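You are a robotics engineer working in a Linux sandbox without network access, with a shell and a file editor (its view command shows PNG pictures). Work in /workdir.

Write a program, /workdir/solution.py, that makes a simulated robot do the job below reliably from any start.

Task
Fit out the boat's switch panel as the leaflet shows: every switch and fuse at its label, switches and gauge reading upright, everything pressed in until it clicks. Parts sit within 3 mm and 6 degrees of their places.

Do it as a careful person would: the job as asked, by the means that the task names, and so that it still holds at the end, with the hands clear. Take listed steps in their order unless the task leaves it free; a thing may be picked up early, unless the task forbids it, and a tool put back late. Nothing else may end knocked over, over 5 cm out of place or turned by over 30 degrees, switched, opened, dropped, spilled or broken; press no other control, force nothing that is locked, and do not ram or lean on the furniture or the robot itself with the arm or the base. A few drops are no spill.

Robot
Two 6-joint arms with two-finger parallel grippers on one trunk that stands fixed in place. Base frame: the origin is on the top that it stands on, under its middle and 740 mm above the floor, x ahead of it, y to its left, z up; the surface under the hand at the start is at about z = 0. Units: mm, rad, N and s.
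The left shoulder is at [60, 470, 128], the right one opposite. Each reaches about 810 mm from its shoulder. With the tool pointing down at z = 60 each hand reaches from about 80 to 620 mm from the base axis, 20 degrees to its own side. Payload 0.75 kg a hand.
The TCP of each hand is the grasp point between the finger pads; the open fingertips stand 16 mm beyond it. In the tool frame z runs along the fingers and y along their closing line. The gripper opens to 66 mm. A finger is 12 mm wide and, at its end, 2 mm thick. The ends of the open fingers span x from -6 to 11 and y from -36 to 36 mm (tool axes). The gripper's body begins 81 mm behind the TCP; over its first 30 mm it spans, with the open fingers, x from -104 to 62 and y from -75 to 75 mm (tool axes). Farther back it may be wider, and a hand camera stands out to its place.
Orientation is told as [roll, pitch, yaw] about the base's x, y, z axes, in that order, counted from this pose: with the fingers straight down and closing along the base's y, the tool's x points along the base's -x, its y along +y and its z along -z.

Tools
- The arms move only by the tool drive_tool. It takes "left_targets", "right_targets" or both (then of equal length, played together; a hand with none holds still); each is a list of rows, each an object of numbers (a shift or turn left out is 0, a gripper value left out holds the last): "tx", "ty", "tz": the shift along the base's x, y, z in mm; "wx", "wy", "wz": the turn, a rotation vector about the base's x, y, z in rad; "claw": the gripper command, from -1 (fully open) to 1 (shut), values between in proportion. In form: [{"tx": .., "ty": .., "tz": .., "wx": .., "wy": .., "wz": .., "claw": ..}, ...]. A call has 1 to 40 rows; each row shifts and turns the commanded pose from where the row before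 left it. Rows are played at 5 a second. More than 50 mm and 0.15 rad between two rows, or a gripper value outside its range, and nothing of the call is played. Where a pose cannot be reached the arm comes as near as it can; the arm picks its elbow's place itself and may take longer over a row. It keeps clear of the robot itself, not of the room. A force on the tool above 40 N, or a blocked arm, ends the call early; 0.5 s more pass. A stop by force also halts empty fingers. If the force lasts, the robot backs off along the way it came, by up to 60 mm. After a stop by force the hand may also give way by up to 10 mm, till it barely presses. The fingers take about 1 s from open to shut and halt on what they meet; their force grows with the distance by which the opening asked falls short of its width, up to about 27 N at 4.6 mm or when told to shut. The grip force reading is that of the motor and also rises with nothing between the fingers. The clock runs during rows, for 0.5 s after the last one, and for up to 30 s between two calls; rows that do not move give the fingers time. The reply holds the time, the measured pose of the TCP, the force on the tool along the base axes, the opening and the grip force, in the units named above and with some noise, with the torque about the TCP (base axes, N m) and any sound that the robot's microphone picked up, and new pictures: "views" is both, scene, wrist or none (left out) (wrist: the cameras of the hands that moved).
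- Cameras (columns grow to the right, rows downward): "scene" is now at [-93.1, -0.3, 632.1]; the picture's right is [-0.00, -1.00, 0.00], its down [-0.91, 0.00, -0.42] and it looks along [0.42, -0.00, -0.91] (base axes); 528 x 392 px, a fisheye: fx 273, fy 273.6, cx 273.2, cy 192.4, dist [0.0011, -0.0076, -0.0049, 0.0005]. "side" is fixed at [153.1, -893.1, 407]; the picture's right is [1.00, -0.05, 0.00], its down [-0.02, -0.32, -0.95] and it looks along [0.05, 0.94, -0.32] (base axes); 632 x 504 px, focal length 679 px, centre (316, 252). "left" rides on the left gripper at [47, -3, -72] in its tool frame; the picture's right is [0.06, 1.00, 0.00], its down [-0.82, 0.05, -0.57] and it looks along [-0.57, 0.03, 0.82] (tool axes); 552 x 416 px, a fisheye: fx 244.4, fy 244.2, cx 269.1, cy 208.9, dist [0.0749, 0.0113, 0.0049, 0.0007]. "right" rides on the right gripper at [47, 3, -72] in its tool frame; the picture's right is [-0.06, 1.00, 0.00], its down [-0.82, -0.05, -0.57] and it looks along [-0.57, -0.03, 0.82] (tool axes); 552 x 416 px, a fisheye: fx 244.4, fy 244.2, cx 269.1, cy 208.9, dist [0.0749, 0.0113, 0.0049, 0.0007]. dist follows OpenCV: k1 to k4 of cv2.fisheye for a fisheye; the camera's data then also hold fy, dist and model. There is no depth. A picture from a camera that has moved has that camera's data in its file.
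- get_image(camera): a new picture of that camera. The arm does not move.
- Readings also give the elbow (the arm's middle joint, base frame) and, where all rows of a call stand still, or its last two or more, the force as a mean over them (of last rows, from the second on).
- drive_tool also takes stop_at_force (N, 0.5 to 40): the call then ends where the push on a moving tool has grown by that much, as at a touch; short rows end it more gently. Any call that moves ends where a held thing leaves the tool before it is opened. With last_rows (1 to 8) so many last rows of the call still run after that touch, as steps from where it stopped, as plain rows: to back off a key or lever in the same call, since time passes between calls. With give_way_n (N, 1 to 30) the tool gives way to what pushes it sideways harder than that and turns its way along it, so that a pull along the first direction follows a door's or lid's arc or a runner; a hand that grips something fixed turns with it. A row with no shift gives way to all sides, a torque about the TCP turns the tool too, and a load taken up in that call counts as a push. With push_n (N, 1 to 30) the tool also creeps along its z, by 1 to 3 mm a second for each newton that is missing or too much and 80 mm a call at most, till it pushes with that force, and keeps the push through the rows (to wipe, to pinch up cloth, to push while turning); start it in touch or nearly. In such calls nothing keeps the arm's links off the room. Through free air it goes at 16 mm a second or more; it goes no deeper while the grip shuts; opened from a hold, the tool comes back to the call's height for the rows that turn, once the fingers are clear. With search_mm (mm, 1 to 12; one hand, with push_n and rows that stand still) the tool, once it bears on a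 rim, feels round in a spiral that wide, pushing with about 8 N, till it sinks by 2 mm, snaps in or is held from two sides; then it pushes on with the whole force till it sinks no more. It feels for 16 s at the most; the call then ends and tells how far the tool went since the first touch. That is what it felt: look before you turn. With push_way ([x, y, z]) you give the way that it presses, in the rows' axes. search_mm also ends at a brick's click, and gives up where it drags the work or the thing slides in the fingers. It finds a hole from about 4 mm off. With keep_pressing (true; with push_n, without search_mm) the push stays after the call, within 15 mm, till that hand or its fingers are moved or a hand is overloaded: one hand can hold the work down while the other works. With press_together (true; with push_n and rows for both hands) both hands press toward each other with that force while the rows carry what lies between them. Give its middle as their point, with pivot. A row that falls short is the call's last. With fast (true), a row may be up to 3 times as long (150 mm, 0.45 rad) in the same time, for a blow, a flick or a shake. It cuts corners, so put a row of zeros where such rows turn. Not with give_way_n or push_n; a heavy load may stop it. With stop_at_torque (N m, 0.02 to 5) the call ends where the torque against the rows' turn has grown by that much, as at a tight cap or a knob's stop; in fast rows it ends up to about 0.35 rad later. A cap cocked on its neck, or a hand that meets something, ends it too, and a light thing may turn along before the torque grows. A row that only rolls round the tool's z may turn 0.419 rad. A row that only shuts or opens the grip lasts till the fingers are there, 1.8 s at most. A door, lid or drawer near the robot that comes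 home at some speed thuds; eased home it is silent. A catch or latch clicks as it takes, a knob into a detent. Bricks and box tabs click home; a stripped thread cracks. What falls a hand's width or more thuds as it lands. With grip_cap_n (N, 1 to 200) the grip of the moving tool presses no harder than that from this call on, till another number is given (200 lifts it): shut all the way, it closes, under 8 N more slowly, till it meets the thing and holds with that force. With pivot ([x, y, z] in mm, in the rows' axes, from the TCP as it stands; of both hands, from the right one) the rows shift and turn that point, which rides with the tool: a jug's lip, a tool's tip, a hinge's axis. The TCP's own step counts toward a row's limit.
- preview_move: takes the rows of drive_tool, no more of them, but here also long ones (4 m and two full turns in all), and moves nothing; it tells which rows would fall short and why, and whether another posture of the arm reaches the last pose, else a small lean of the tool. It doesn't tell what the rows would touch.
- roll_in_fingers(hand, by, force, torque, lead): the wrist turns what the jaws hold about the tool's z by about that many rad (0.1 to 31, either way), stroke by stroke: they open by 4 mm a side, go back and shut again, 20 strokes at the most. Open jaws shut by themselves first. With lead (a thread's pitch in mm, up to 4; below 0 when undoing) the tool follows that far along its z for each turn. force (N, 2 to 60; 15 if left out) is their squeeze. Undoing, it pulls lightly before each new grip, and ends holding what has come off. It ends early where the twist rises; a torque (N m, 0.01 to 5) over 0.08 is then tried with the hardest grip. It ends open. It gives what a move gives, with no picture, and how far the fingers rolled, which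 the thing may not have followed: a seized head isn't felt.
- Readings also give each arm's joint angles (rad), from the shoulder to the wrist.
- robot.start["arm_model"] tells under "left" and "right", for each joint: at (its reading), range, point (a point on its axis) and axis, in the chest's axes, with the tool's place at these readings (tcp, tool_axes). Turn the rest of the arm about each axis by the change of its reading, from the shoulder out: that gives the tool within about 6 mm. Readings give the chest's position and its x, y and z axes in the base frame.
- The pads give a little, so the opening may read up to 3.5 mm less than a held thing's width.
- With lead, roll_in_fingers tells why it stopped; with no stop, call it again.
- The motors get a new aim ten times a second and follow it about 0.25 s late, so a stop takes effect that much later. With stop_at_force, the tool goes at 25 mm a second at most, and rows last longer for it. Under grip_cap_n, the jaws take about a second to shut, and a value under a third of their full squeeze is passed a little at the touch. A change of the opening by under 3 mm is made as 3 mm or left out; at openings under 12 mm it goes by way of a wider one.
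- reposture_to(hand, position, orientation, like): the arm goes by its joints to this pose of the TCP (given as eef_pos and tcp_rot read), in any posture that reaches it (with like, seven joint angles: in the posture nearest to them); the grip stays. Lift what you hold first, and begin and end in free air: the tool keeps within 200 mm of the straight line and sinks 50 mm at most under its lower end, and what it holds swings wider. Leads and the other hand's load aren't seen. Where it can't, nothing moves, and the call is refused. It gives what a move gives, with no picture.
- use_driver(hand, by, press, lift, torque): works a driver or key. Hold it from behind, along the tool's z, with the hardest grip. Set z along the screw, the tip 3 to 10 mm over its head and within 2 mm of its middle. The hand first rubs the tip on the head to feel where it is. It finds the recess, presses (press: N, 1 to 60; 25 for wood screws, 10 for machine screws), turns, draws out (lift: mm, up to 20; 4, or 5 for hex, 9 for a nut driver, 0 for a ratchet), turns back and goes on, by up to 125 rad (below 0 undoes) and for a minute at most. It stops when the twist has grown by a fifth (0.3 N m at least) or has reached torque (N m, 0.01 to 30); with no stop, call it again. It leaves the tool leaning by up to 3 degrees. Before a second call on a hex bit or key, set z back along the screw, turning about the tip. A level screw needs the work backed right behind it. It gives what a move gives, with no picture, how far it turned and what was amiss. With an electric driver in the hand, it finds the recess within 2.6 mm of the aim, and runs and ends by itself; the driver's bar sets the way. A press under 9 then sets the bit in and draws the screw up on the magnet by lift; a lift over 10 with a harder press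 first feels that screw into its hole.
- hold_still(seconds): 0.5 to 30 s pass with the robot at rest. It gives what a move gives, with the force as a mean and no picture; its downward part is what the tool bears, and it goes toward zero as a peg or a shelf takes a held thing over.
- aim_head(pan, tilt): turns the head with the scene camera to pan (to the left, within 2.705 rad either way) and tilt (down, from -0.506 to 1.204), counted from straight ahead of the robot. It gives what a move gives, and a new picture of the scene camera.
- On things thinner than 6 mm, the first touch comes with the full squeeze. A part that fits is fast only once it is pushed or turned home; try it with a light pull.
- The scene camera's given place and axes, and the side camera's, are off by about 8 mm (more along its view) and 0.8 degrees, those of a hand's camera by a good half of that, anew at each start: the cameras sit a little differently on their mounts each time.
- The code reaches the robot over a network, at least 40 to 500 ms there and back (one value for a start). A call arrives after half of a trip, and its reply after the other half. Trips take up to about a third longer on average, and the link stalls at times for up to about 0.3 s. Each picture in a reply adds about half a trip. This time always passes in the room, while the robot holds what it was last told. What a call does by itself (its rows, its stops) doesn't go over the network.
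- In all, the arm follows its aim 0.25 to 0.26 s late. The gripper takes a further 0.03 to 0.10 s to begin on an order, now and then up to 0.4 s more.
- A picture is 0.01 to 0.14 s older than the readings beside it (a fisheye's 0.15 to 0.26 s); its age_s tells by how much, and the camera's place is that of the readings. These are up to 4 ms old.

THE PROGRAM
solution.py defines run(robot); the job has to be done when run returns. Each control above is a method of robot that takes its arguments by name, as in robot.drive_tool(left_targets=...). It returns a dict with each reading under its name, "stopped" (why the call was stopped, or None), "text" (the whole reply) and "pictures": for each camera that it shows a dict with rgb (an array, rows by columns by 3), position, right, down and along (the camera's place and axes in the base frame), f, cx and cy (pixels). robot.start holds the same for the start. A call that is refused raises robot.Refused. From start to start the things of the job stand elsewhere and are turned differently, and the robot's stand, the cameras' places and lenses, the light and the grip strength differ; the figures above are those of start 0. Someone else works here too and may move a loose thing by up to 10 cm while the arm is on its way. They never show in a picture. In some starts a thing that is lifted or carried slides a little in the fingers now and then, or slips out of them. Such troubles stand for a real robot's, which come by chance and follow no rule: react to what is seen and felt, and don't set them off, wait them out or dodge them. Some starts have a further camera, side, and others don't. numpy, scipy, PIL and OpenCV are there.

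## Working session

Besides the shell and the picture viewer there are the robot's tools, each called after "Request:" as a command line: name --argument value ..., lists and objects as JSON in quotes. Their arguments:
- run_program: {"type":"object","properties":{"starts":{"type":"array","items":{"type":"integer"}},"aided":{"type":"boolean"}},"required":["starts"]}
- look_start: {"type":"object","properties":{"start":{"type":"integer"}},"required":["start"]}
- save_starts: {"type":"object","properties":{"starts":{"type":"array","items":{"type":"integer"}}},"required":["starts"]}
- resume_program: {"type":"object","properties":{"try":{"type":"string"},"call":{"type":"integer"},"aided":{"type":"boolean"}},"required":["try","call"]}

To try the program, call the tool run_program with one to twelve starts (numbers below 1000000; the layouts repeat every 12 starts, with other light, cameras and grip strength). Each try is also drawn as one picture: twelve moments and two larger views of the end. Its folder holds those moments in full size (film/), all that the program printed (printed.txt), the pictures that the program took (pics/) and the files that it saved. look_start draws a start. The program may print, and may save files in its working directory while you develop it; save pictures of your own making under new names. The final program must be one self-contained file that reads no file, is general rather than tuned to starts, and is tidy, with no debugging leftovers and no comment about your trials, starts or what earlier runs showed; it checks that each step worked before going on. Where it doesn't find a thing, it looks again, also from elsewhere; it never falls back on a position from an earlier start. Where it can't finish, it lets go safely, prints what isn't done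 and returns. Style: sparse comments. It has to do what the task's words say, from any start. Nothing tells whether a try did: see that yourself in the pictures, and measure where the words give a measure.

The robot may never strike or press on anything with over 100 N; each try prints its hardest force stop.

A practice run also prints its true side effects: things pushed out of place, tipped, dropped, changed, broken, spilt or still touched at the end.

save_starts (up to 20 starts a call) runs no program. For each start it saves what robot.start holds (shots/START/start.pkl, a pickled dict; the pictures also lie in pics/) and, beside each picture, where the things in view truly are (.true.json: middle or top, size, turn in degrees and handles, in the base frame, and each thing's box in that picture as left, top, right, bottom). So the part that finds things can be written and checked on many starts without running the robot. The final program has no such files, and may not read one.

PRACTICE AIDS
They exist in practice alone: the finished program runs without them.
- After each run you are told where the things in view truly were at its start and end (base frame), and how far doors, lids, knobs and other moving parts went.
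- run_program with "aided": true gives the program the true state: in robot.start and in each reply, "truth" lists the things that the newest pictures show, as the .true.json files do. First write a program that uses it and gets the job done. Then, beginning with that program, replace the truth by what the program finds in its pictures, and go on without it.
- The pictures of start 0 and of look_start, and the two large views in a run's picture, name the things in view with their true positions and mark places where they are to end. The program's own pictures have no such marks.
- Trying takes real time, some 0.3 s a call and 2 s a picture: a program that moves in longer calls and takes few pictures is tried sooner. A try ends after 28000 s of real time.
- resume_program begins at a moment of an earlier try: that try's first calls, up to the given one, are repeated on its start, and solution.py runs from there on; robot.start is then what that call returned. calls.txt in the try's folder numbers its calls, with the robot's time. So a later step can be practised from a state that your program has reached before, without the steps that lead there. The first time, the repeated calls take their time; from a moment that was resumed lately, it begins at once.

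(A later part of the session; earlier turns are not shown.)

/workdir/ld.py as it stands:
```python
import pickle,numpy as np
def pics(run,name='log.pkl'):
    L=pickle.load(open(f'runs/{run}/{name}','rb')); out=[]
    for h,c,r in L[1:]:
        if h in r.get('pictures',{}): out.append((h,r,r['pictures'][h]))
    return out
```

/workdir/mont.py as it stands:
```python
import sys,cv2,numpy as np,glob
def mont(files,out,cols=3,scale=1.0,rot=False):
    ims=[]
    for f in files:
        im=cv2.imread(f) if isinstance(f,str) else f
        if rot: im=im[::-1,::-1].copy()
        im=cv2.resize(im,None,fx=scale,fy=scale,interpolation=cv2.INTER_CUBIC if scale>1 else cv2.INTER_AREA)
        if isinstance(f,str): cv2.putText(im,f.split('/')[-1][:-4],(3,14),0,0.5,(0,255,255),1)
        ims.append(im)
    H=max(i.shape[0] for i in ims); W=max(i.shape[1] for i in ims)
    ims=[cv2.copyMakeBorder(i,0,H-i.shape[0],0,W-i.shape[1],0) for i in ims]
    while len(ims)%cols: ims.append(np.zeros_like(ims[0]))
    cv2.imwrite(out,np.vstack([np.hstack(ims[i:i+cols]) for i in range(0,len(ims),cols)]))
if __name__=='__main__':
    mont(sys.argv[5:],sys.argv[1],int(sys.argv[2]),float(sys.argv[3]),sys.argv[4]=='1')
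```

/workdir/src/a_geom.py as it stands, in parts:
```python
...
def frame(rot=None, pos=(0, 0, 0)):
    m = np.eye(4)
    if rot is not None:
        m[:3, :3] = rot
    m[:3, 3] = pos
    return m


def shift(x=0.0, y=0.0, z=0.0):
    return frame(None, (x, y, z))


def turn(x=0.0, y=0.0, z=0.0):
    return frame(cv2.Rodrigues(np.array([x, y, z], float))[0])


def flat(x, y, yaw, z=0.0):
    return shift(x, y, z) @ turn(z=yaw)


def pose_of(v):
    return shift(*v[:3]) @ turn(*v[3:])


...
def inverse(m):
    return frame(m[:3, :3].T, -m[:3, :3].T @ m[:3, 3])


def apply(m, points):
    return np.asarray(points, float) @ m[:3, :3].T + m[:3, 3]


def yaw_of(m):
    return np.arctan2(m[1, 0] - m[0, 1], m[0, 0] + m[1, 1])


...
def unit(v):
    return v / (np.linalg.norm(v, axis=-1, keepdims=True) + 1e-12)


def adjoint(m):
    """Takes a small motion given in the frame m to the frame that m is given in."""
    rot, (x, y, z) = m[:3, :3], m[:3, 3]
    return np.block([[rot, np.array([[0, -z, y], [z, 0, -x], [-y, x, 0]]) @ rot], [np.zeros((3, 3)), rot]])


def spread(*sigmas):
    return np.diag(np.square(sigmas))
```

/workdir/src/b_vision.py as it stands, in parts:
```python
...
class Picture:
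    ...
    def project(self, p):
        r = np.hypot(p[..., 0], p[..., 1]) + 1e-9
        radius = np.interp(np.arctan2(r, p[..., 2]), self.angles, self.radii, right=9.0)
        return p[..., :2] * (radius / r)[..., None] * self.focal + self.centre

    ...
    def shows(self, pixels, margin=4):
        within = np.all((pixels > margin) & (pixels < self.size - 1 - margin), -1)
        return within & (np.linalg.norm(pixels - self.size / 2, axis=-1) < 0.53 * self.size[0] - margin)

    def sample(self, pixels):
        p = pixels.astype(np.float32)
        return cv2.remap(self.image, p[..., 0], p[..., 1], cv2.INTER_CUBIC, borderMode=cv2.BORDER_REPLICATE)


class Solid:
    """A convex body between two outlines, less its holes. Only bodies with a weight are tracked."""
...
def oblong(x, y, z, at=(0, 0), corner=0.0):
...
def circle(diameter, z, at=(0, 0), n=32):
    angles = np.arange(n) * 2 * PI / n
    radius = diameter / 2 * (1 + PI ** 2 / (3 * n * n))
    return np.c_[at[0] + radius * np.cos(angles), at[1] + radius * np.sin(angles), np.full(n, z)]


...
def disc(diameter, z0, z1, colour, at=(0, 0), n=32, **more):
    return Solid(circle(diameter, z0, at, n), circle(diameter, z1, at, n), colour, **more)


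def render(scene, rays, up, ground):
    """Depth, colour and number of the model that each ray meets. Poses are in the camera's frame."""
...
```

View /workdir/v/a.png

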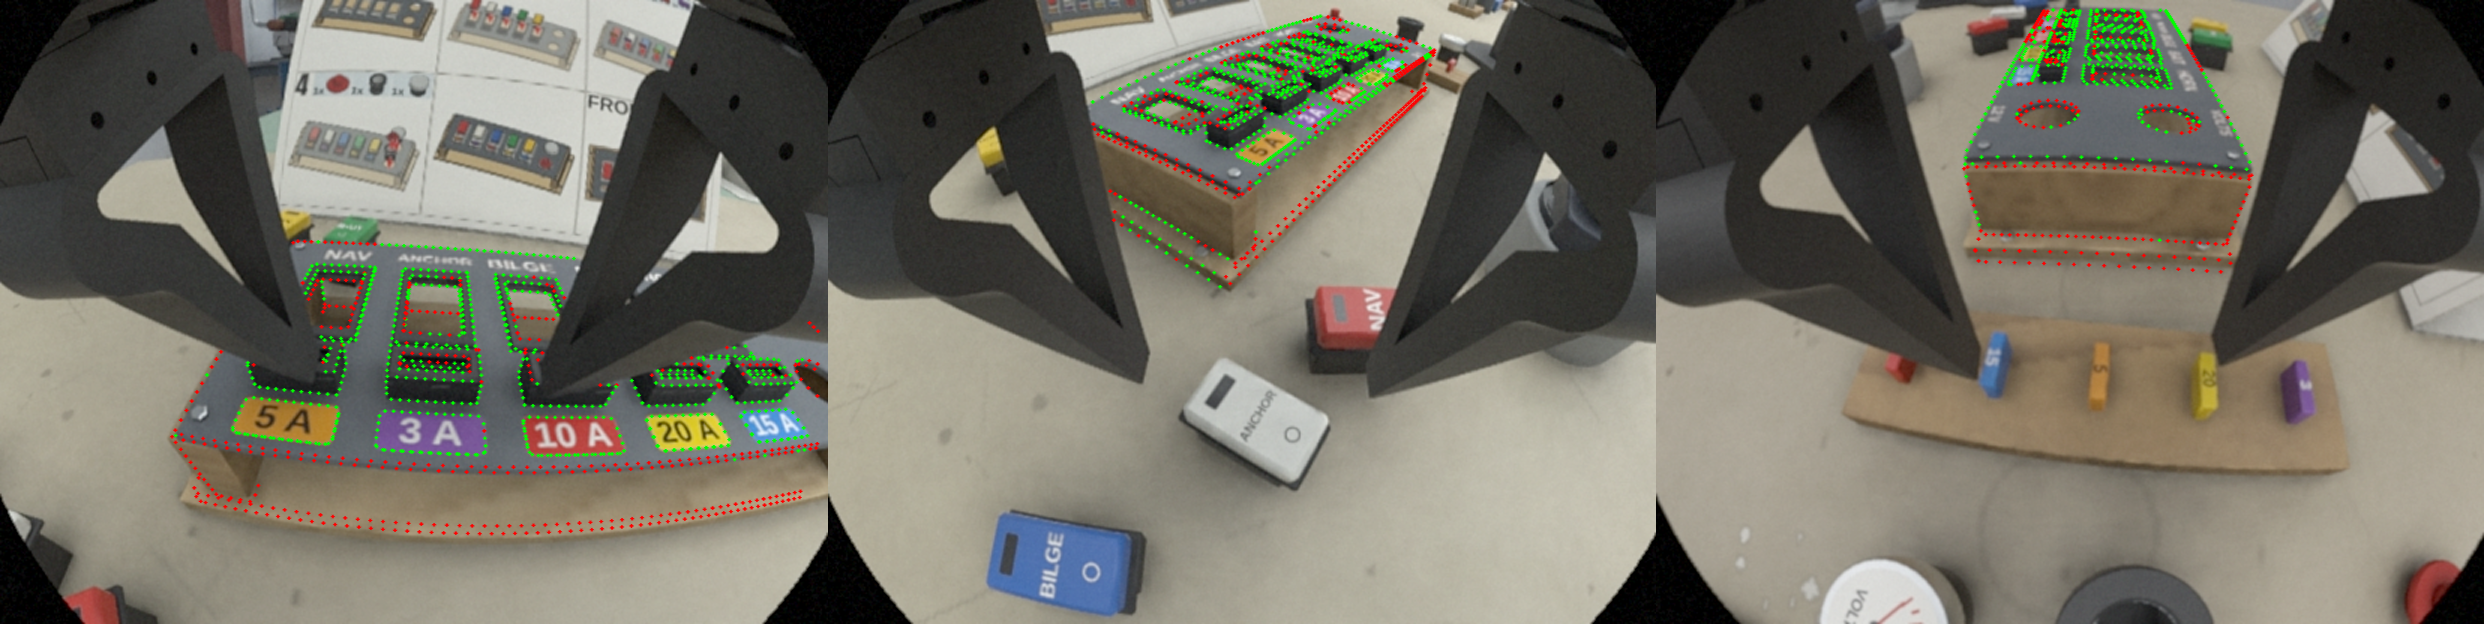

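```bash
cd /workdir; export OMP_NUM_THREADS=1; cat > src/c_models.py <<'EOF'

# ---------------------------------------------------------------- the things, measured in mm

TABLE = (160, 152, 132)
BLACK = (38, 38, 39)
PLATE_Z = 48.0
COLUMNS = -113.0 + 42.0 * np.arange(5)
LABELS = {"orange": (166, 111, 37), "purple": (98, 64, 133), "red": (158, 51, 49), "yellow": (171, 148, 33),
          "blue": (59, 112, 178)}


def panel_model():
    """Origin in the middle of the plate's face, x along its writing."""
    solids, holes = [], [disc(29.2, -3, 0, (62, 64, 66), (107, y)) for y in (29, -29)]
    for x, colour in zip(COLUMNS, LABELS.values()):
        holes.append(box(22, 38.2, -4, 1, BLACK, (x, 10), weight=0))
        solids.append(box(29.1, 49.1, 0, 1.45, (44, 44, 45), (x, 10), side=(35, 35, 35),
                          holes=[box(22, 38.2, -3.1, 1.45, (40, 40, 40), (x, 10))]))
        solids.append(box(27.1, 13.1, 0, 10.1, (43, 43, 43), (x, -32), side=(32, 32, 32),
                          holes=[box(20.4, 6.6, 7, 10.1, (32, 32, 32), (x, -32)),
                                 box(16.3, 2.6, 1, 7, (8, 8, 8), (x, -32))]))
        solids.append(box(30.05, 13.15, -0.02, 0.02, colour, (x, -49.5), corner=2))
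    solids.append(box(292, 119.6, -3, 0, (73, 77, 82), side=(85, 88, 92), holes=holes))
    solids += [box(15, 120, 6 - PLATE_Z, -3, (140, 112, 78), (x, 0), side=(110, 85, 55), weight=0) for x in (-141, 141)]
    solids.append(box(290, 112, -PLATE_Z, 6.1 - PLATE_Z, (72, 60, 43), weight=0))
    solids.append(box(320, 128, -PLATE_Z, 6 - PLATE_Z, (124, 106, 77), side=(130, 108, 75), weight=0))
    return solids


def finger_model(opening):
    solids = []
    for side in (1, -1):
        def put(points):
            return (np.array(points, float) + (0, opening / 2, 0)) * (1, side, 1)

        ring = circle(20, 0, (15.5, -52), 10)[:, [0, 2, 1]]
        solids += [Solid(put([[7.8, -0.18, 16], [-2.8, -0.18, 16], [-2.8, -0.08, 16], [7.8, -0.08, 16]]),
                         put([[20.6, 7.24, -56], [-29.1, 7.24, -56], [-29.1, 35.6, -56], [20.6, 35.6, -56]]), BLACK),
                   Solid(put(ring + (0, 6.5, 0)), put(ring + (0, 32, 0)), BLACK, weight=0),
                   Solid(put(oblong(46, 22, -56, (-4, 18))), put(oblong(46, 22, -95, (-4, 18))), BLACK, weight=0)]
    return solids


PANEL = panel_model()


def top_view(solids, half, step):
    x, y = np.meshgrid(np.arange(-half[0], half[0] + 1e-6, step / 2), np.arange(-half[1], half[1] + 1e-6, step / 2))
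    above = shift(z=5000) @ turn(x=PI)
    rays = unit(apply(inverse(above), np.c_[x.ravel(), y.ravel(), 0 * x.ravel()]))
    colours = render([(solids, inverse(above))], rays, np.array([0, 0, -1.0]), TABLE)[1]
    return cv2.GaussianBlur(colours.reshape(*x.shape, 3).astype(np.float32), (0, 0), 1.2)[::2, ::2]


def plan_view(picture, camera, plane, half, step, hidden=()):
    """The picture as it falls on the xy plane of a frame, and where that is valid."""
    x, y = np.meshgrid(np.arange(-half[0], half[0] + 1e-6, step), np.arange(-half[1], half[1] + 1e-6, step))
    points = apply(inverse(camera) @ plane, np.stack([x, y, 0 * x], -1))
    pixels = picture.project(points)
    valid = picture.shows(pixels)
    if hidden:
        valid[valid] = render(hidden, unit(points[valid]), np.zeros(3), TABLE)[2] < 0
    return picture.sample(pixels), valid


def match_from_above(picture, camera, solids, half, around, reach, yaws, step, hidden=()):
    """Score and pose of the best match of a model's top view within reach of a pose."""
    def features(image):
        grey = image.mean(2, keepdims=True)
        return np.concatenate([grey, 2.5 * (image - grey)], 2).astype(np.float32)

    template, best = features(top_view(solids, half, step)), (-1.0, around)
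    reach = step * np.ceil(reach / step)
    for yaw in yaws:
        plane = around @ turn(z=yaw)
        view, valid = plan_view(picture, camera, plane, np.add(half, reach), step, hidden)
        if valid.sum() < 50:
            continue
        view[~valid] = np.median(view[valid], 0)
        _, score, _, at = cv2.minMaxLoc(cv2.matchTemplate(features(view), template, cv2.TM_CCOEFF_NORMED))
        if score > best[0]:
            best = score, plane @ shift(at[0] * step - reach, at[1] * step - reach)
    return best


def find_panel(picture):
    args = picture, picture.pose, PANEL, (156, 66)
    score, pose = match_from_above(*args, shift(200, 0, PLATE_Z), 330, np.radians(np.arange(0, 360, 5)), 3.0)
    score, pose = match_from_above(*args, pose, 12, np.radians(np.arange(-4, 4.1, 1)), 1.5)
    return score, pose

EOF
cat > t3.py <<'EOF'
from dev import *
import time
for s in list(range(12))+[13,15,19,22]:
    d=pickle.load(open(f'shots/{s}/start.pkl','rb')); t=time.time()
    sc,p=find_panel(Picture(d['pictures']['scene']))
    hs=apply(p,[[x,10,0] for x in COLUMNS]+[[COLUMNS[0],-32,0],[107,29,0],[107,-29,0]])
    print(s,round(sc,2),p[:2,3].round(),round(np.degrees(yaw_of(p))),'L',np.linalg.norm(hs[:,:2]-[60,470],axis=1).round().astype(int),'R',np.linalg.norm(hs[:,:2]-[60,-470],axis=1).round().astype(int),round(time.time()-t,1))
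EOF
python3 t3.py
```

```text
0 0.79 [221. -36.] -90 L [429 467 507 546 586 414 642 627] R [573 533 494 454 416 562 378 353] 2.4
1 0.84 [224. -35.] -90 L [428 467 506 546 586 413 641 626] R [575 536 496 457 418 564 381 355] 2.3
2 0.83 [268.  15.] -90 L [405 441 478 516 554 384 610 590] R [636 597 558 520 482 623 446 418] 2.4
3 0.85 [163.  16.] -91 L [359 399 439 480 521 348 576 565] R [610 569 528 486 446 604 401 387] 2.4
4 0.81 [227. -42.] -89 L [436 475 514 554 594 421 649 635] R [569 529 490 451 413 557 378 350] 2.4
5 0.84 [161.  11.] -90 L [364 404 445 485 526 353 581 571] R [604 563 521 480 440 597 395 380] 2.4
6 0.8 [142. -12.] 92 L [600 558 517 475 433 605 379 389] R [353 394 435 476 517 366 566 576] 2.2
7 0.84 [227. -30.] -89 L [425 463 503 543 583 410 638 623] R [580 541 501 462 424 568 388 361] 2.3
8 0.83 [166.   9.] -90 L [367 407 447 488 529 356 584 573] R [603 562 521 480 439 597 396 380] 2.3
9 0.8 [137. -15.] 90 L [602 560 518 477 435 608 381 393] R [349 390 431 473 514 359 564 572] 2.3
10 0.8 [215. -45.] -90 L [435 474 513 553 593 420 649 635] R [563 523 483 444 405 552 367 342] 2.3
11 0.84 [216. -54.] -90 L [443 483 522 562 602 429 658 644] R [555 515 475 436 398 543 360 334] 2.2
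13 0.85 [214. -45.] -90 L [434 473 513 553 593 420 648 634] R [562 522 483 443 405 552 367 342] 2.3
15 0.85 [172.  10.] -89 L [366 407 447 488 529 356 584 573] R [606 565 524 483 443 598 400 382] 2.4
19 0.81 [215. -39.] -90 L [429 468 508 547 588 415 643 629] R [568 528 489 449 411 558 373 348] 2.1
22 0.85 [204. -32.] -90 L [418 457 497 537 578 404 633 619] R [573 532 492 453 413 563 374 351] 2.2
```

```bash
cd /workdir; export OMP_NUM_THREADS=1; cat > src/d_kin.py <<'EOF'

# ---------------------------------------------------------------- an arm's geometry

DOWN = turn(y=PI)


class Links:
    """Joints: waist, shoulder, elbow, forearm roll, wrist pitch, wrist roll; all turn right-handed."""

    def __init__(self, start, hand):
        model = start["arm_model"][hand]
        points = np.array(model["point"]) + start["chest position"]
        self.shoulder = points[1]
        upper = points[3] - points[1]
        self.upper, self.fore = np.linalg.norm(upper), np.linalg.norm(points[5] - points[3])
        self.hand = np.linalg.norm(np.add(model["tcp"], start["chest position"]) - points[5])
        out = np.cross(model["axis"][1], (0, 0, 1))
        self.crank = np.arctan2(upper @ out, upper[2]) - model["at"][1]
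        self.limits = np.delete(np.array(model["range"]), 2, 0)

    def frames(self, q):
        waist = frame(None, self.shoulder) @ turn(z=q[0])
        shoulder = waist @ turn(y=q[1])
        elbow = shoulder @ shift(self.upper * np.sin(self.crank), 0, self.upper * np.cos(self.crank)) @ turn(y=q[2])
        forearm = elbow @ shift(z=self.fore) @ turn(z=q[3])
        wrist = forearm @ turn(y=q[4])
        return waist, shoulder, elbow, forearm, wrist, wrist @ turn(z=q[5]) @ shift(z=self.hand)

    def tool(self, q):
        return self.frames(q)[-1]

    def jacobian(self, q):
        """The tool's motion per joint, in base axes."""
        frames = self.frames(q)
        axes = np.array([f[:3, k] for f, k in zip(frames, (2, 1, 1, 2, 1, 2))])
        return np.vstack([np.cross(axes, [frames[-1][:3, 3] - f[:3, 3] for f in frames]).T, axes.T])

    def joints(self, tool):
        """The posture for a tool pose; where that is too far off, the arm stretched toward it."""
        x, y, z = tool[:3, 3] - self.hand * tool[:3, 2] - self.shoulder
        span = np.sqrt(x * x + y * y + z * z)
        bend = np.arccos(np.clip((span ** 2 - self.upper ** 2 - self.fore ** 2) / (2 * self.upper * self.fore), -1, 1))
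        lean = np.arctan2(np.hypot(x, y), z) - np.arctan2(self.fore * np.sin(bend), self.upper + self.fore * np.cos(bend))
        waist = np.arctan2(y, x)
        rest = (turn(z=waist) @ turn(y=lean + bend))[:3, :3].T @ tool[:3, :3]
        return np.array([waist, lean - self.crank, bend + self.crank, np.arctan2(rest[1, 2], rest[0, 2]),
                         np.arccos(np.clip(rest[2, 2], -1, 1)), np.arctan2(rest[2, 1], -rest[2, 0])])

    def slack(self, tool):
        """How far, in rad, a pose lies from the joints' ends and from the stretched arm or wrist."""
        q = self.joints(tool)
        return min((q - self.limits[:, 0]).min(), (self.limits[:, 1] - q).min(), q[2] - self.crank - 0.3, q[4] - 0.15)

EOF
cat > explore.py <<'EOF'
import pickle
def run(robot):
    rng=np.random.default_rng(int(abs(robot.start['pictures']['scene']['position'][1])*10)); log=[]
    r=robot.start; L={h:Links(r,h) for h in HANDS}
    def read(r,h): return frame(Rotation.from_euler('xyz',r[h+'_tcp_rot']).as_matrix(),r[h+'_eef_pos'])@DOWN
    cmd={h:read(r,h) for h in HANDS}
    def go(h,T,views='none'):
        q0,q1=L[h].joints(cmd[h]),L[h].joints(T); n=int(max(np.linalg.norm(T[:3,3]-cmd[h][:3,3])/28,np.abs(q1-q0).max()/0.075))+2; rows=[]
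        for s in np.linspace(0,1,n+1)[1:]:
            N=L[h].tool(q0+(q1-q0)*s); N[2,3]=max(N[2,3],cmd[h][2,3]+(T[2,3]-cmd[h][2,3])/max(1,(1-s)*n+1))
            d=N[:3,3]-cmd[h][:3,3]; w=Rotation.from_matrix(N[:3,:3]@cmd[h][:3,:3].T).as_rotvec(); cmd[h]=N
            rows.append(dict(zip(('tx','ty','tz','wx','wy','wz'),map(float,np.r_[d,w]))))
        rows+=[{}]*3
        while rows:
            r=robot.drive_tool(**{h+'_targets':rows[:40]},views=views if len(rows)<=40 else 'none'); rows=rows[40:]
            if r['stopped'] or 'reach' in r['text']: print(r['text'][-300:]); cmd[h]=read(r,h); break
        log.append((h,cmd[h],r)); return r
    home={h:flat(250,s*430,-s*0.3,200)@DOWN for h,s in zip(HANDS,(1,-1))}
    for h in HANDS: go(h,home[h],'wrist')
    r=robot.aim_head(pan=0,tilt=1.2); sc,P=find_panel(Picture(r['pictures']['scene'])); log.insert(0,(robot.start,P,r))
    for h,s in zip(HANDS,(1,-1)):
        k=0
        while k<22:
            p=np.array([rng.uniform(110,300),s*rng.uniform(-120,290),rng.uniform(105,150)])
            a=np.arctan2(*(P[:2,3]+[0,s*60]-p[:2])[::-1])+rng.normal()*0.5 if np.linalg.norm(P[:2,3]-p[:2])>130 else rng.uniform(-PI,PI)
            T=flat(p[0],p[1],a,p[2])@turn(x=rng.normal()*0.1,y=rng.uniform(-0.4,0.3))@DOWN
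            if L[h].slack(T)<0.15 or abs(L[h].joints(T)[5])>2.2: continue
            go(h,T,'wrist'); k+=1
        go(h,home[h])
    pickle.dump(log,open('log.pkl','wb'))
EOF
cat src/[a-d]_*.py explore.py > solution.py; python3 -c "
from dev import *
d=pickle.load(open('shots/0/start.pkl','rb'))
for h in HANDS:
    L=Links(d,h); T=frame(Rotation.from_euler('xyz',d[h+'_tcp_rot']).as_matrix(),d[h+'_eef_pos'])@DOWN; print(vars(L)['crank'],L.upper,L.fore,L.hand,L.joints(T).round(3).tolist(),d[h+'_joint angles'],np.abs(L.tool(L.joints(T))-T).max())
"
```

```text
0.19598723150048014 305.87118203583674 300.03176498497623 199.7344987727458 [-1.116, 0.757, 0.4, 0.001, 2.002, -1.112] [1.115, 0.764, 0.0, 0.386, 0.0, 2.009, 1.112] 8.526512829121202e-14
0.19591320215683053 305.8710512618021 300.06832555269807 199.8186427738913 [0.395, -0.175, 1.562, -0.003, 1.767, 0.394] [0.394, -0.175, 0.0, 1.56, -0.002, 1.768, 0.393] 1.1368683772161603e-13
```

Request:
run_program --starts '[0,1,3,6,8]'

```text
start 0: the program ran to its end; ended at 285 s after 53 calls; force stops 0; side effects: none; picture: runs/007_start0/film.png
truly, at the start (base frame, mm): red rocker switch middle [89.0, 114.0, 18.0], turned -53.0 degrees; white rocker switch middle [100.0, 169.0, 18.0], turned -85.0 degrees; blue rocker switch middle [118.0, 238.0, 18.0], turned -56.0 degrees; green rocker switch middle [321.0, 84.0, 18.0], turned -105.0 degrees; yellow rocker switch middle [329.0, 135.0, 18.0], turned -108.0 degrees; orange fuse middle [214.0, -266.0, 17.0], turned -94.0 degrees; purple fuse middle [281.0, -271.0, 17.0], turned -94.0 degrees; red fuse middle [146.0, -262.0, 17.0], turned -94.0 degrees; yellow fuse middle [248.0, -269.0, 17.0], turned -94.0 degrees; blue fuse middle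 [180.0, -264.0, 17.0], turned -94.0 degrees; volt gauge middle [164.0, -344.0, 17.0], turned -104.0 degrees; power outlet middle [223.0, -339.0, 20.0], turned -101.0 degrees; rubber dust cap middle [336.0, -349.0, 12.0], turned -66.0 degrees; switch panel leaflet middle [488.0, -34.0, 133.0], turned -96.0 degrees; fuse stand middle [214.0, -266.0, 7.0], turned -4.0 degrees
truly, at the end (base frame, mm): red rocker switch middle [89.0, 114.0, 18.0], turned -53.0 degrees; white rocker switch middle [100.0, 169.0, 18.0], turned -85.0 degrees; blue rocker switch middle [118.0, 238.0, 18.0], turned -56.0 degrees; green rocker switch middle [321.0, 84.0, 18.0], turned -105.0 degrees; yellow rocker switch middle [329.0, 135.0, 18.0], turned -108.0 degrees; orange fuse middle [214.0, -266.0, 17.0], turned -94.0 degrees; purple fuse middle [281.0, -271.0, 17.0], turned -94.0 degrees; red fuse middle [146.0, -262.0, 17.0], turned -94.0 degrees; yellow fuse middle [248.0, -269.0, 17.0], turned -94.0 degrees; blue fuse middle [180.0, -264.0, 17.0], turned -94.0 degrees; volt gauge middle [164.0, -344.0, 17.0], turned -104.0 degrees; power outlet middle [223.0, -339.0, 20.0], turned -101.0 degrees; rubber dust cap middle [336.0, -349.0, 12.0], turned -66.0 degrees; fuse stand middle [214.0, -266.0, 7.0], turned -4.0 degrees; motor rotor middle [235.0, -840.0, 50.0], turned -80.0 degrees

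start 1: the program ran to its end; ended at 207 s after 50 calls; force stops 0; side effects: none; picture: runs/007_start1/film.png
truly, at the start (base frame, mm): red rocker switch middle [134.0, 267.0, 18.0], turned -124.0 degrees; white rocker switch middle [40.0, 123.0, 18.0], turned -74.0 degrees; blue rocker switch middle [241.0, 224.0, 18.0], turned -105.0 degrees; green rocker switch middle [215.0, 166.0, 18.0], turned -108.0 degrees; yellow rocker switch middle [316.0, 211.0, 18.0], turned -112.0 degrees; orange fuse middle [197.0, -246.0, 17.0], turned -96.0 degrees; purple fuse middle [265.0, -253.0, 17.0], turned -96.0 degrees; red fuse middle [129.0, -239.0, 17.0], turned -96.0 degrees; yellow fuse middle [231.0, -250.0, 17.0], turned -96.0 degrees; blue fuse middle [163.0, -243.0, 17.0], turned -96.0 degrees; volt gauge middle [46.0, -306.0, 17.0], turned -98.0 degrees; power outlet middle [162.0, -354.0, 20.0], turned -84.0 degrees; rubber dust cap middle [246.0, -346.0, 12.0], turned -97.0 degrees; switch panel leaflet middle [486.0, -136.0, 133.0], turned -74.0 degrees; fuse stand middle [197.0, -246.0, 7.0], turned -6.0 degrees
truly, at the end (base frame, mm): red rocker switch middle [134.0, 267.0, 18.0], turned -124.0 degrees; white rocker switch middle [40.0, 123.0, 18.0], turned -74.0 degrees; blue rocker switch middle [241.0, 224.0, 18.0], turned -105.0 degrees; green rocker switch middle [215.0, 166.0, 18.0], turned -108.0 degrees; yellow rocker switch middle [316.0, 211.0, 18.0], turned -112.0 degrees; orange fuse middle [197.0, -246.0, 17.0], turned -96.0 degrees; purple fuse middle [265.0, -253.0, 17.0], turned -96.0 degrees; red fuse middle [129.0, -239.0, 17.0], turned -96.0 degrees; yellow fuse middle [231.0, -250.0, 17.0], turned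 -96.0 degrees; blue fuse middle [163.0, -243.0, 17.0], turned -96.0 degrees; volt gauge middle [46.0, -306.0, 17.0], turned -98.0 degrees; power outlet middle [162.0, -354.0, 20.0], turned -84.0 degrees; rubber dust cap middle [246.0, -346.0, 12.0], turned -97.0 degrees; fuse stand middle [197.0, -246.0, 7.0], turned -6.0 degrees; switch panel leaflet middle [486.0, -136.0, 133.0], turned -74.0 degrees; motor rotor middle [235.0, -840.0, 50.0], turned -80.0 degrees

start 3: the program ran to its end; ended at 275 s after 53 calls; force stops 0; side effects: none; picture: runs/007_start3/film.png
truly, at the start (base frame, mm): red rocker switch middle [35.0, 196.0, 18.0], turned -93.0 degrees; white rocker switch middle [-3.0, 147.0, 18.0], turned -69.0 degrees; blue rocker switch middle [143.0, 278.0, 18.0], turned -93.0 degrees; green rocker switch middle [118.0, 223.0, 18.0], turned -86.0 degrees; yellow rocker switch middle [273.0, 129.0, 18.0], turned -113.0 degrees; orange fuse middle [189.0, -191.0, 17.0], turned -93.0 degrees; purple fuse middle [257.0, -194.0, 17.0], turned -93.0 degrees; red fuse middle [121.0, -188.0, 17.0], turned -93.0 degrees; yellow fuse middle [223.0, -192.0, 17.0], turned -93.0 degrees; blue fuse middle [155.0, -189.0, 17.0], turned -93.0 degrees; volt gauge middle [46.0, -222.0, 17.0], turned -58.0 degrees; power outlet middle [100.0, -312.0, 20.0], turned -78.0 degrees; rubber dust cap middle [260.0, -280.0, 12.0], turned -87.0 degrees; switch panel leaflet middle [467.0, -39.0, 133.0], turned -90.0 degrees; fuse stand middle [189.0, -191.0, 7.0], turned -3.0 degrees
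truly, at the end (base frame, mm): red rocker switch middle [35.0, 196.0, 18.0], turned -93.0 degrees; white rocker switch middle [-3.0, 147.0, 18.0], turned -69.0 degrees; blue rocker switch middle [143.0, 278.0, 18.0], turned -93.0 degrees; green rocker switch middle [118.0, 223.0, 18.0], turned -86.0 degrees; yellow rocker switch middle [273.0, 129.0, 18.0], turned -113.0 degrees; orange fuse middle [189.0, -191.0, 17.0], turned -93.0 degrees; purple fuse middle [257.0, -194.0, 17.0], turned -93.0 degrees; red fuse middle [121.0, -188.0, 17.0], turned -93.0 degrees; yellow fuse middle [223.0, -192.0, 17.0], turned -93.0 degrees; blue fuse middle [155.0, -189.0, 17.0], turned -93.0 degrees; volt gauge middle [46.0, -222.0, 17.0], turned -58.0 degrees; power outlet middle [100.0, -312.0, 20.0], turned -78.0 degrees; rubber dust cap middle [260.0, -280.0, 12.0], turned -87.0 degrees; fuse stand middle [189.0, -191.0, 7.0], turned -3.0 degrees; motor rotor middle [185.0, -790.0, 50.0], turned -80.0 degrees; rotor holder middle [185.0, -820.0, 10.0], turned -90.0 degrees

start 6: the program ran to its end; ended at 243 s after 53 calls; force stops 0; side effects: none; picture: runs/007_start6/film.png
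truly, at the start (base frame, mm): red rocker switch middle [291.0, -181.0, 18.0], turned 69.0 degrees; white rocker switch middle [214.0, -262.0, 18.0], turned 69.0 degrees; blue rocker switch middle [67.0, -305.0, 18.0], turned 83.0 degrees; green rocker switch middle [220.0, -199.0, 18.0], turned 110.0 degrees; yellow rocker switch middle [3.0, -138.0, 18.0], turned 111.0 degrees; orange fuse middle [221.0, 201.0, 17.0], turned 82.0 degrees; purple fuse middle [154.0, 210.0, 17.0], turned 82.0 degrees; red fuse middle [289.0, 192.0, 17.0], turned 82.0 degrees; yellow fuse middle [188.0, 206.0, 17.0], turned 82.0 degrees; blue fuse middle [255.0, 196.0, 17.0], turned 82.0 degrees; volt gauge middle [78.0, 225.0, 17.0], turned 135.0 degrees; power outlet middle [163.0, 285.0, 20.0], turned 61.0 degrees; rubber dust cap middle [10.0, 252.0, 12.0], turned 60.0 degrees; fuse stand middle [221.0, 201.0, 7.0], turned 172.0 degrees
truly, at the end (base frame, mm): red rocker switch middle [291.0, -181.0, 18.0], turned 69.0 degrees; white rocker switch middle [214.0, -262.0, 18.0], turned 69.0 degrees; blue rocker switch middle [67.0, -305.0, 18.0], turned 83.0 degrees; green rocker switch middle [220.0, -199.0, 18.0], turned 110.0 degrees; yellow rocker switch middle [3.0, -138.0, 18.0], turned 111.0 degrees; orange fuse middle [221.0, 201.0, 17.0], turned 82.0 degrees; purple fuse middle [154.0, 210.0, 17.0], turned 82.0 degrees; red fuse middle [289.0, 192.0, 17.0], turned 82.0 degrees; yellow fuse middle [188.0, 206.0, 17.0], turned 82.0 degrees; blue fuse middle [255.0, 196.0, 17.0], turned 82.0 degrees; volt gauge middle [78.0, 225.0, 17.0], turned 135.0 degrees; power outlet middle [163.0, 285.0, 20.0], turned 61.0 degrees; rubber dust cap middle [10.0, 252.0, 12.0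], turned 60.0 degrees; fuse stand middle [221.0, 201.0, 7.0], turned 172.0 degrees; motor rotor middle [115.0, 790.0, 50.0], turned 100.0 degrees

start 8: the program ran to its end; ended at 241 s after 53 calls; force stops 0; side effects: none; picture: runs/007_start8/film.png
truly, at the start (base frame, mm): red rocker switch middle [24.0, 207.0, 18.0], turned -68.0 degrees; white rocker switch middle [23.0, 146.0, 18.0], turned -94.0 degrees; blue rocker switch middle [107.0, 245.0, 18.0], turned -109.0 degrees; green rocker switch middle [185.0, 216.0, 18.0], turned -108.0 degrees; yellow rocker switch middle [294.0, 97.0, 18.0], turned -57.0 degrees; orange fuse middle [207.0, -195.0, 17.0], turned -99.0 degrees; purple fuse middle [274.0, -206.0, 17.0], turned -99.0 degrees; red fuse middle [140.0, -184.0, 17.0], turned -99.0 degrees; yellow fuse middle [240.0, -200.0, 17.0], turned -99.0 degrees; blue fuse middle [173.0, -189.0, 17.0], turned -99.0 degrees; volt gauge middle [61.0, -169.0, 17.0], turned -70.0 degrees; power outlet middle [54.0, -269.0, 20.0], turned -62.0 degrees; rubber dust cap middle [136.0, -333.0, 12.0], turned -95.0 degrees; switch panel leaflet middle [497.0, -37.0, 133.0], turned -97.0 degrees; fuse stand middle [207.0, -195.0, 7.0], turned -9.0 degrees
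truly, at the end (base frame, mm): red rocker switch middle [24.0, 207.0, 18.0], turned -68.0 degrees; white rocker switch middle [23.0, 146.0, 18.0], turned -94.0 degrees; blue rocker switch middle [107.0, 245.0, 18.0], turned -109.0 degrees; green rocker switch middle [185.0, 216.0, 18.0], turned -108.0 degrees; yellow rocker switch middle [294.0, 97.0, 18.0], turned -57.0 degrees; orange fuse middle [207.0, -195.0, 17.0], turned -99.0 degrees; purple fuse middle [274.0, -206.0, 17.0], turned -99.0 degrees; red fuse middle [140.0, -184.0, 17.0], turned -99.0 degrees; yellow fuse middle [240.0, -200.0, 17.0], turned -99.0 degrees; blue fuse middle [173.0, -189.0, 17.0], turned -99.0 degrees; volt gauge middle [61.0, -169.0, 17.0], turned -70.0 degrees; power outlet middle [54.0, -269.0, 20.0], turned -62.0 degrees; rubber dust cap middle [136.0, -333.0, 12.0], turned -95.0 degrees; fuse stand middle [207.0, -195.0, 7.0], turned -9.0 degrees; motor rotor middle [185.0, -790.0, 50.0], turned -80.0 degrees; rotor holder middle [185.0, -820.0, 10.0], turned -90.0 degrees
```

```bash
cd /workdir; export OMP_NUM_THREADS=1; cat >> dev.py <<'EOF'
def read(r,h): return frame(Rotation.from_euler('xyz',r[h+'_tcp_rot']).as_matrix(),r[h+'_eef_pos'])@DOWN
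NOM={'left':pose_of([47.1,-3.5,-71.5,-0.4885,-0.4617,1.4589]),'right':pose_of([47.3,2.9,-72.3,-0.4666,-0.4979,1.5727])}
def fitmount(pic,h,w):
    g=inverse(NOM[h]); A=adjoint(NOM[h]); cov=A@spread(3.5,3.5,6,.006,.006,.006)@A.T
    return max((Fit(pic,finger_model(w),g,cov,up=-g[:3,2],reaches=(20,10,5,3),start=shift(*d)@g) for d in [(0,0,0),(6,0,0),(-6,0,0),(0,6,0),(0,-6,0)]),key=lambda f:f.support)
DEG=np.array([1,1,1,57.3,57.3,57.3])
EOF
cat > cal1.py <<'EOF'
from dev import *
from multiprocessing import Pool
def one(s):
    log=pickle.load(open(f'runs/007_start{s}/log.pkl','rb')); st,P,_=log[0]; out=[]; mt={}; last={}
    for h,c,r in log[1:]:
        if h not in r['pictures']: continue
        pic=Picture(r['pictures'][h]); w=r[h+'_grip_width']
        if h not in mt: mt[h]=inverse(fitmount(pic,h,w).pose); continue
        cam=read(r,h)@mt[h]; o=[(finger_model(w),inverse(mt[h]))]
        sc,G=match_from_above(pic,cam,PANEL,(156,66),last.get(h,P),30 if h in last else 50,np.radians(np.arange(-9,9.1,1.5)),2.0,o)
        f=Fit(pic,PANEL,inverse(cam)@G,spread(8,8,8,.05,.05,.03),o,reaches=(14,8,4,3))
        if f.quality>0.65: last[h]=G
        out.append(dict(s=s,h=h,cmd=c,read=read(r,h),pose=f.pose,info=f.information,q=f.quality,sup=f.support,sc=sc,mount=mt[h],force=r[h+'_ft_force']))
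    print(s,[f"{o['sc']:.1f}/{o['q']:.2f}" for o in out if o['q']<0.7],len(out))
    return st,P,out
if __name__=='__main__':
    R=Pool(2).map(one,[0,1,3,6,8],1); pickle.dump(R,open('cal1.pkl','wb'))
EOF
time python3 cal1.py
```

```text
1 ['0.4/0.58', '0.5/0.34', '0.5/0.36', '0.1/0.28', '0.5/0.46', '0.5/0.32', '0.3/0.49', '0.4/0.57'] 44
6 ['0.4/0.67', '0.3/0.20', '0.4/0.45'] 44
0 ['0.3/0.60'] 44
3 ['0.4/0.65', '0.4/0.66', '0.3/0.44', '0.3/0.33'] 44
8 ['0.5/0.70', '0.4/0.69', '0.3/0.61', '0.5/0.66', '0.3/0.54'] 44
real	1m3.771s
user	1m42.186s
sys	0m3.526s
```

```bash
cd /workdir; export OMP_NUM_THREADS=1; cat > cal2.py <<'EOF'
from dev import *
R=pickle.load(open('cal1.pkl','rb'))
def loads(L,q):
    F=L.frames(q); ms=[(0.8,(F[1][:3,3]+F[2][:3,3])/2,1),(0.75,(F[2][:3,3]+F[3][:3,3])/2,2),(0.3,F[3][:3,3],3),(0.7,apply(F[5],[0,0,-120]),5)]
    return np.array([sum(m*9.81e-3*np.cross(p-F[j][:3,3],[0,0,-1])@F[j][:3,k] for m,p,n in ms if n>=j) for j,k in enumerate((2,1,1,2,1,2))])
def prep(st,out):
    L={h:Links(st,h) for h in HANDS}; O=[o for o in out if o['q']>0.68 and o['sup']>120]
    for o in O:
        o['qq']=L[o['h']].joints(o['read']); o['tau']=loads(L[o['h']],o['qq']); o['lag']=L[o['h']].joints(o['cmd'])-o['qq']
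    return L,O
def solve(st,P,out,mode):
    L,O=prep(st,out)
    def err(x):
        G=flat(x[0],x[1],x[2],x[3]); E=[]
        for o in O:
            k=HANDS.index(o['h']); y=x[4+k*30:34+k*30]
            q=o['qq']+y[:6]+y[12:18]*o['tau']+y[18:24]*np.tanh(o['lag']/0.002)*[1,0,0,1,0,1]+y[24:30]*np.tanh(o['tau']/0.03)*[0,0,0,1,1,1]
            t=L[o['h']].tool(q)@pose_of(y[6:12]); obs=G@inverse(o['pose'])@inverse(o['mount'])
            E.append(np.r_[obs[:3,3]-t[:3,3],Rotation.from_matrix(obs[:3,:3]@t[:3,:3].T).as_rotvec()])
        return np.array(E)
    sg=np.r_[[.05]*6,[1,1,1,.004,.004,.004],np.array([1e-6,.01,.01,.03,.03,1e-6])*(1 if 'c' in mode else 1e-4),[.01 if 'b' in mode else 1e-6]*6,[.01 if 'g' in mode else 1e-6]*6]
    x0=np.r_[P[0,3],P[1,3],yaw_of(P),48,np.zeros(60)]; S=np.r_[20,20,.03,5,sg,sg]
    s=least_squares(lambda z:np.r_[(err(x0+z*S)/[.5,.5,.5,.003,.003,.003]).ravel(),z],np.zeros(64),loss='soft_l1',max_nfev=12)
    x=x0+s.x*S; E=err(x); return x,E,O
if __name__=='__main__':
  for st,P,out in R[:int(sys.argv[2])]:
    for mode in sys.argv[1].split(','):
        x,E,O=solve(st,P,out,mode); print(out[0]['s'],mode,'panel',x[:4]*[1,1,57.3,1],'rms',np.sqrt((E**2).mean(0))*DEG)
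        for k in (0,1):
            y=x[4+k*30:34+k*30]; print('   off',y[:6]*57.3,'mt',y[6:12]*DEG,'c',y[13:17]*57.3,'b',y[[18,21,23]]*57.3,'g',y[27:30]*57.3)
EOF
time python3 cal2.py o,c,cb,cbg 1;  python3 cal2.py cb 5
```

```text
0 o panel [216.22 -39.77 -89.73  47.98] rms [0.89 0.81 0.93 0.19 0.31 0.11]
   off [-0.4   0.11  0.21  1.93  0.03 -0.41] mt [ 0.34  0.09 -0.02  0.01 -0.04 -0.  ] c [-0.  0.  0.  0.] b [-0.  0.  0.] g [ 0.  0. -0.]
   off [ 0.68  0.48 -0.44 -1.52 -0.24 -5.11] mt [ 0.33  0.06 -0.09 -0.02 -0.01 -0.03] c [ 0. -0.  0.  0.] b [-0.  0. -0.] g [0. 0. 0.]
0 c panel [214.34 -39.91 -90.14  48.09] rms [1.63 0.82 1.04 0.4  0.51 1.89]
   off [-0.33  0.16  0.16  1.62 -0.02  0.15] mt [ 0.05  0.01  0.   -0.    0.    0.  ] c [ 0.    0.03  0.04 -0.  ] b [-0.  0.  0.] g [ 0.  0. -0.]
   off [ 0.99  0.17 -0.15 -1.41 -0.14 -1.78] mt [ 0.03  0.   -0.01  0.    0.   -0.01] c [ 0.02 -0.02  0.02  0.03] b [ 0.  0. -0.] g [0. 0. 0.]
0 cb panel [214.46 -39.92 -90.13  48.09] rms [1.56 0.78 1.05 0.41 0.52 1.95]
   off [-0.35  0.16  0.16  1.58 -0.01  0.16] mt [ 0.04  0.01  0.   -0.    0.    0.  ] c [ 0.    0.02  0.04 -0.  ] b [-0.04  0.04 -0.  ] g [0. 0. 0.]
   off [ 0.96  0.17 -0.15 -1.36 -0.14 -1.72] mt [ 0.03  0.   -0.01  0.    0.   -0.01] c [ 0.02 -0.03  0.02  0.03] b [ 0.    0.05 -0.04] g [0. 0. 0.]
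0 cbg panel [214.43 -39.9  -90.13  48.09] rms [1.53 0.76 1.05 0.4  0.53 1.94]
   off [-0.35  0.16  0.16  1.57 -0.01  0.16] mt [ 0.04  0.01  0.   -0.    0.    0.  ] c [ 0.    0.03  0.04 -0.  ] b [-0.04  0.04 -0.  ] g [0.04 0.   0.  ]
   off [ 0.96  0.17 -0.15 -1.37 -0.13 -1.72] mt [ 0.03  0.   -0.01  0.    0.   -0.01] c [ 0.02 -0.03  0.02  0.03] b [ 0.    0.05 -0.04] g [0.02 0.03 0.  ]
0 cb panel [214.46 -39.92 -90.13  48.09] rms [1.56 0.78 1.05 0.41 0.52 1.95]
   off [-0.35  0.16  0.16  1.58 -0.01  0.16] mt [ 0.04  0.01  0.   -0.    0.    0.  ] c [ 0.    0.02  0.04 -0.  ] b [-0.04  0.04 -0.  ] g [0. 0. 0.]
   off [ 0.96  0.17 -0.15 -1.36 -0.14 -1.72] mt [ 0.03  0.   -0.01  0.    0.   -0.01] c [ 0.02 -0.03  0.02  0.03] b [ 0.    0.05 -0.04] g [0. 0. 0.]
1 cb panel [215.85 -39.69 -89.97  48.07] rms [0.82 1.49 0.68 0.28 0.36 0.11]
   off [-0.65  0.54 -0.05  2.67 -0.04  0.27] mt [ 0.01  0.01  0.   -0.01 -0.    0.  ] c [-0.   -0.01  0.03 -0.01] b [-0.02  0.08 -0.  ] g [ 0. -0. -0.]
   off [ 1.17  0.53 -0.38 -3.31  0.13 -0.58] mt [ 0.04 -0.02 -0.01  0.01  0.01 -0.  ] c [ 0.02 -0.06 -0.01  0.06] b [-0.01  0.13 -0.03] g [-0.  0.  0.]
3 cb panel [170.47   9.75 -90.56  50.05] rms [0.75 0.77 0.91 0.17 0.28 0.09]
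   off [-1.59 -0.27  0.02  3.23 -2.77  0.11] mt [ 0.17  0.02  0.1  -0.01 -0.01  0.  ] c [ 0.01  0.02 -0.07 -0.02] b [-0.04  0.13  0.01] g [-0. -0. -0.]
   off [-0.92 -0.3  -0.19  1.49  0.24 -1.14] mt [ 0.37  0.12 -0.05 -0.01 -0.04 -0.01] c [ 0.02 -0.03 -0.1   0.03] b [-0.11 -0.05 -0.03] g [-0.  0.  0.]
6 cb panel [137.36 -10.11  90.7   49.58] rms [0.59 0.58 1.01 0.16 0.46 0.1 ]
   off [ 1.19 -0.5   0.12 -2.28  0.61  0.19] mt [ 0.86 -0.13 -0.1   0.09 -0.15  0.  ] c [ 0.01 -0.01  0.02 -0.06] b [-0.14 -0.22 -0.08] g [-0. -0. -0.]
   off [ 1.58  0.12  0.32 -2.75 -2.79 -0.34] mt [ 0.8  -0.06  0.06 -0.1  -0.2  -0.  ] c [-0.    0.01 -0.27 -0.12] b [-0.05 -0.01 -0.05] g [-0. -0.  0.]
8 cb panel [162.7   10.21 -90.38  50.54] rms [0.5  0.63 0.79 0.15 0.25 0.09]
   off [-0.44 -0.45 -0.77  0.62 -0.28 -2.01] mt [ 1.57  0.25 -1.23  0.17 -0.27 -0.01] c [ 0.01  0.3  -0.48 -0.43] b [-0.   -0.03 -0.04] g [-0. -0.  0.]
   off [-0.98 -0.47 -0.05  1.91  2.08 -1.07] mt [ 1.63  0.25 -0.43 -0.04 -0.26 -0.01] c [ 0.02 -0.03  1.09  0.2 ] b [ 0.02 -0.02 -0.03] g [0. 0. 0.]
real	0m16.922s
user	0m16.708s
sys	0m0.062s
```

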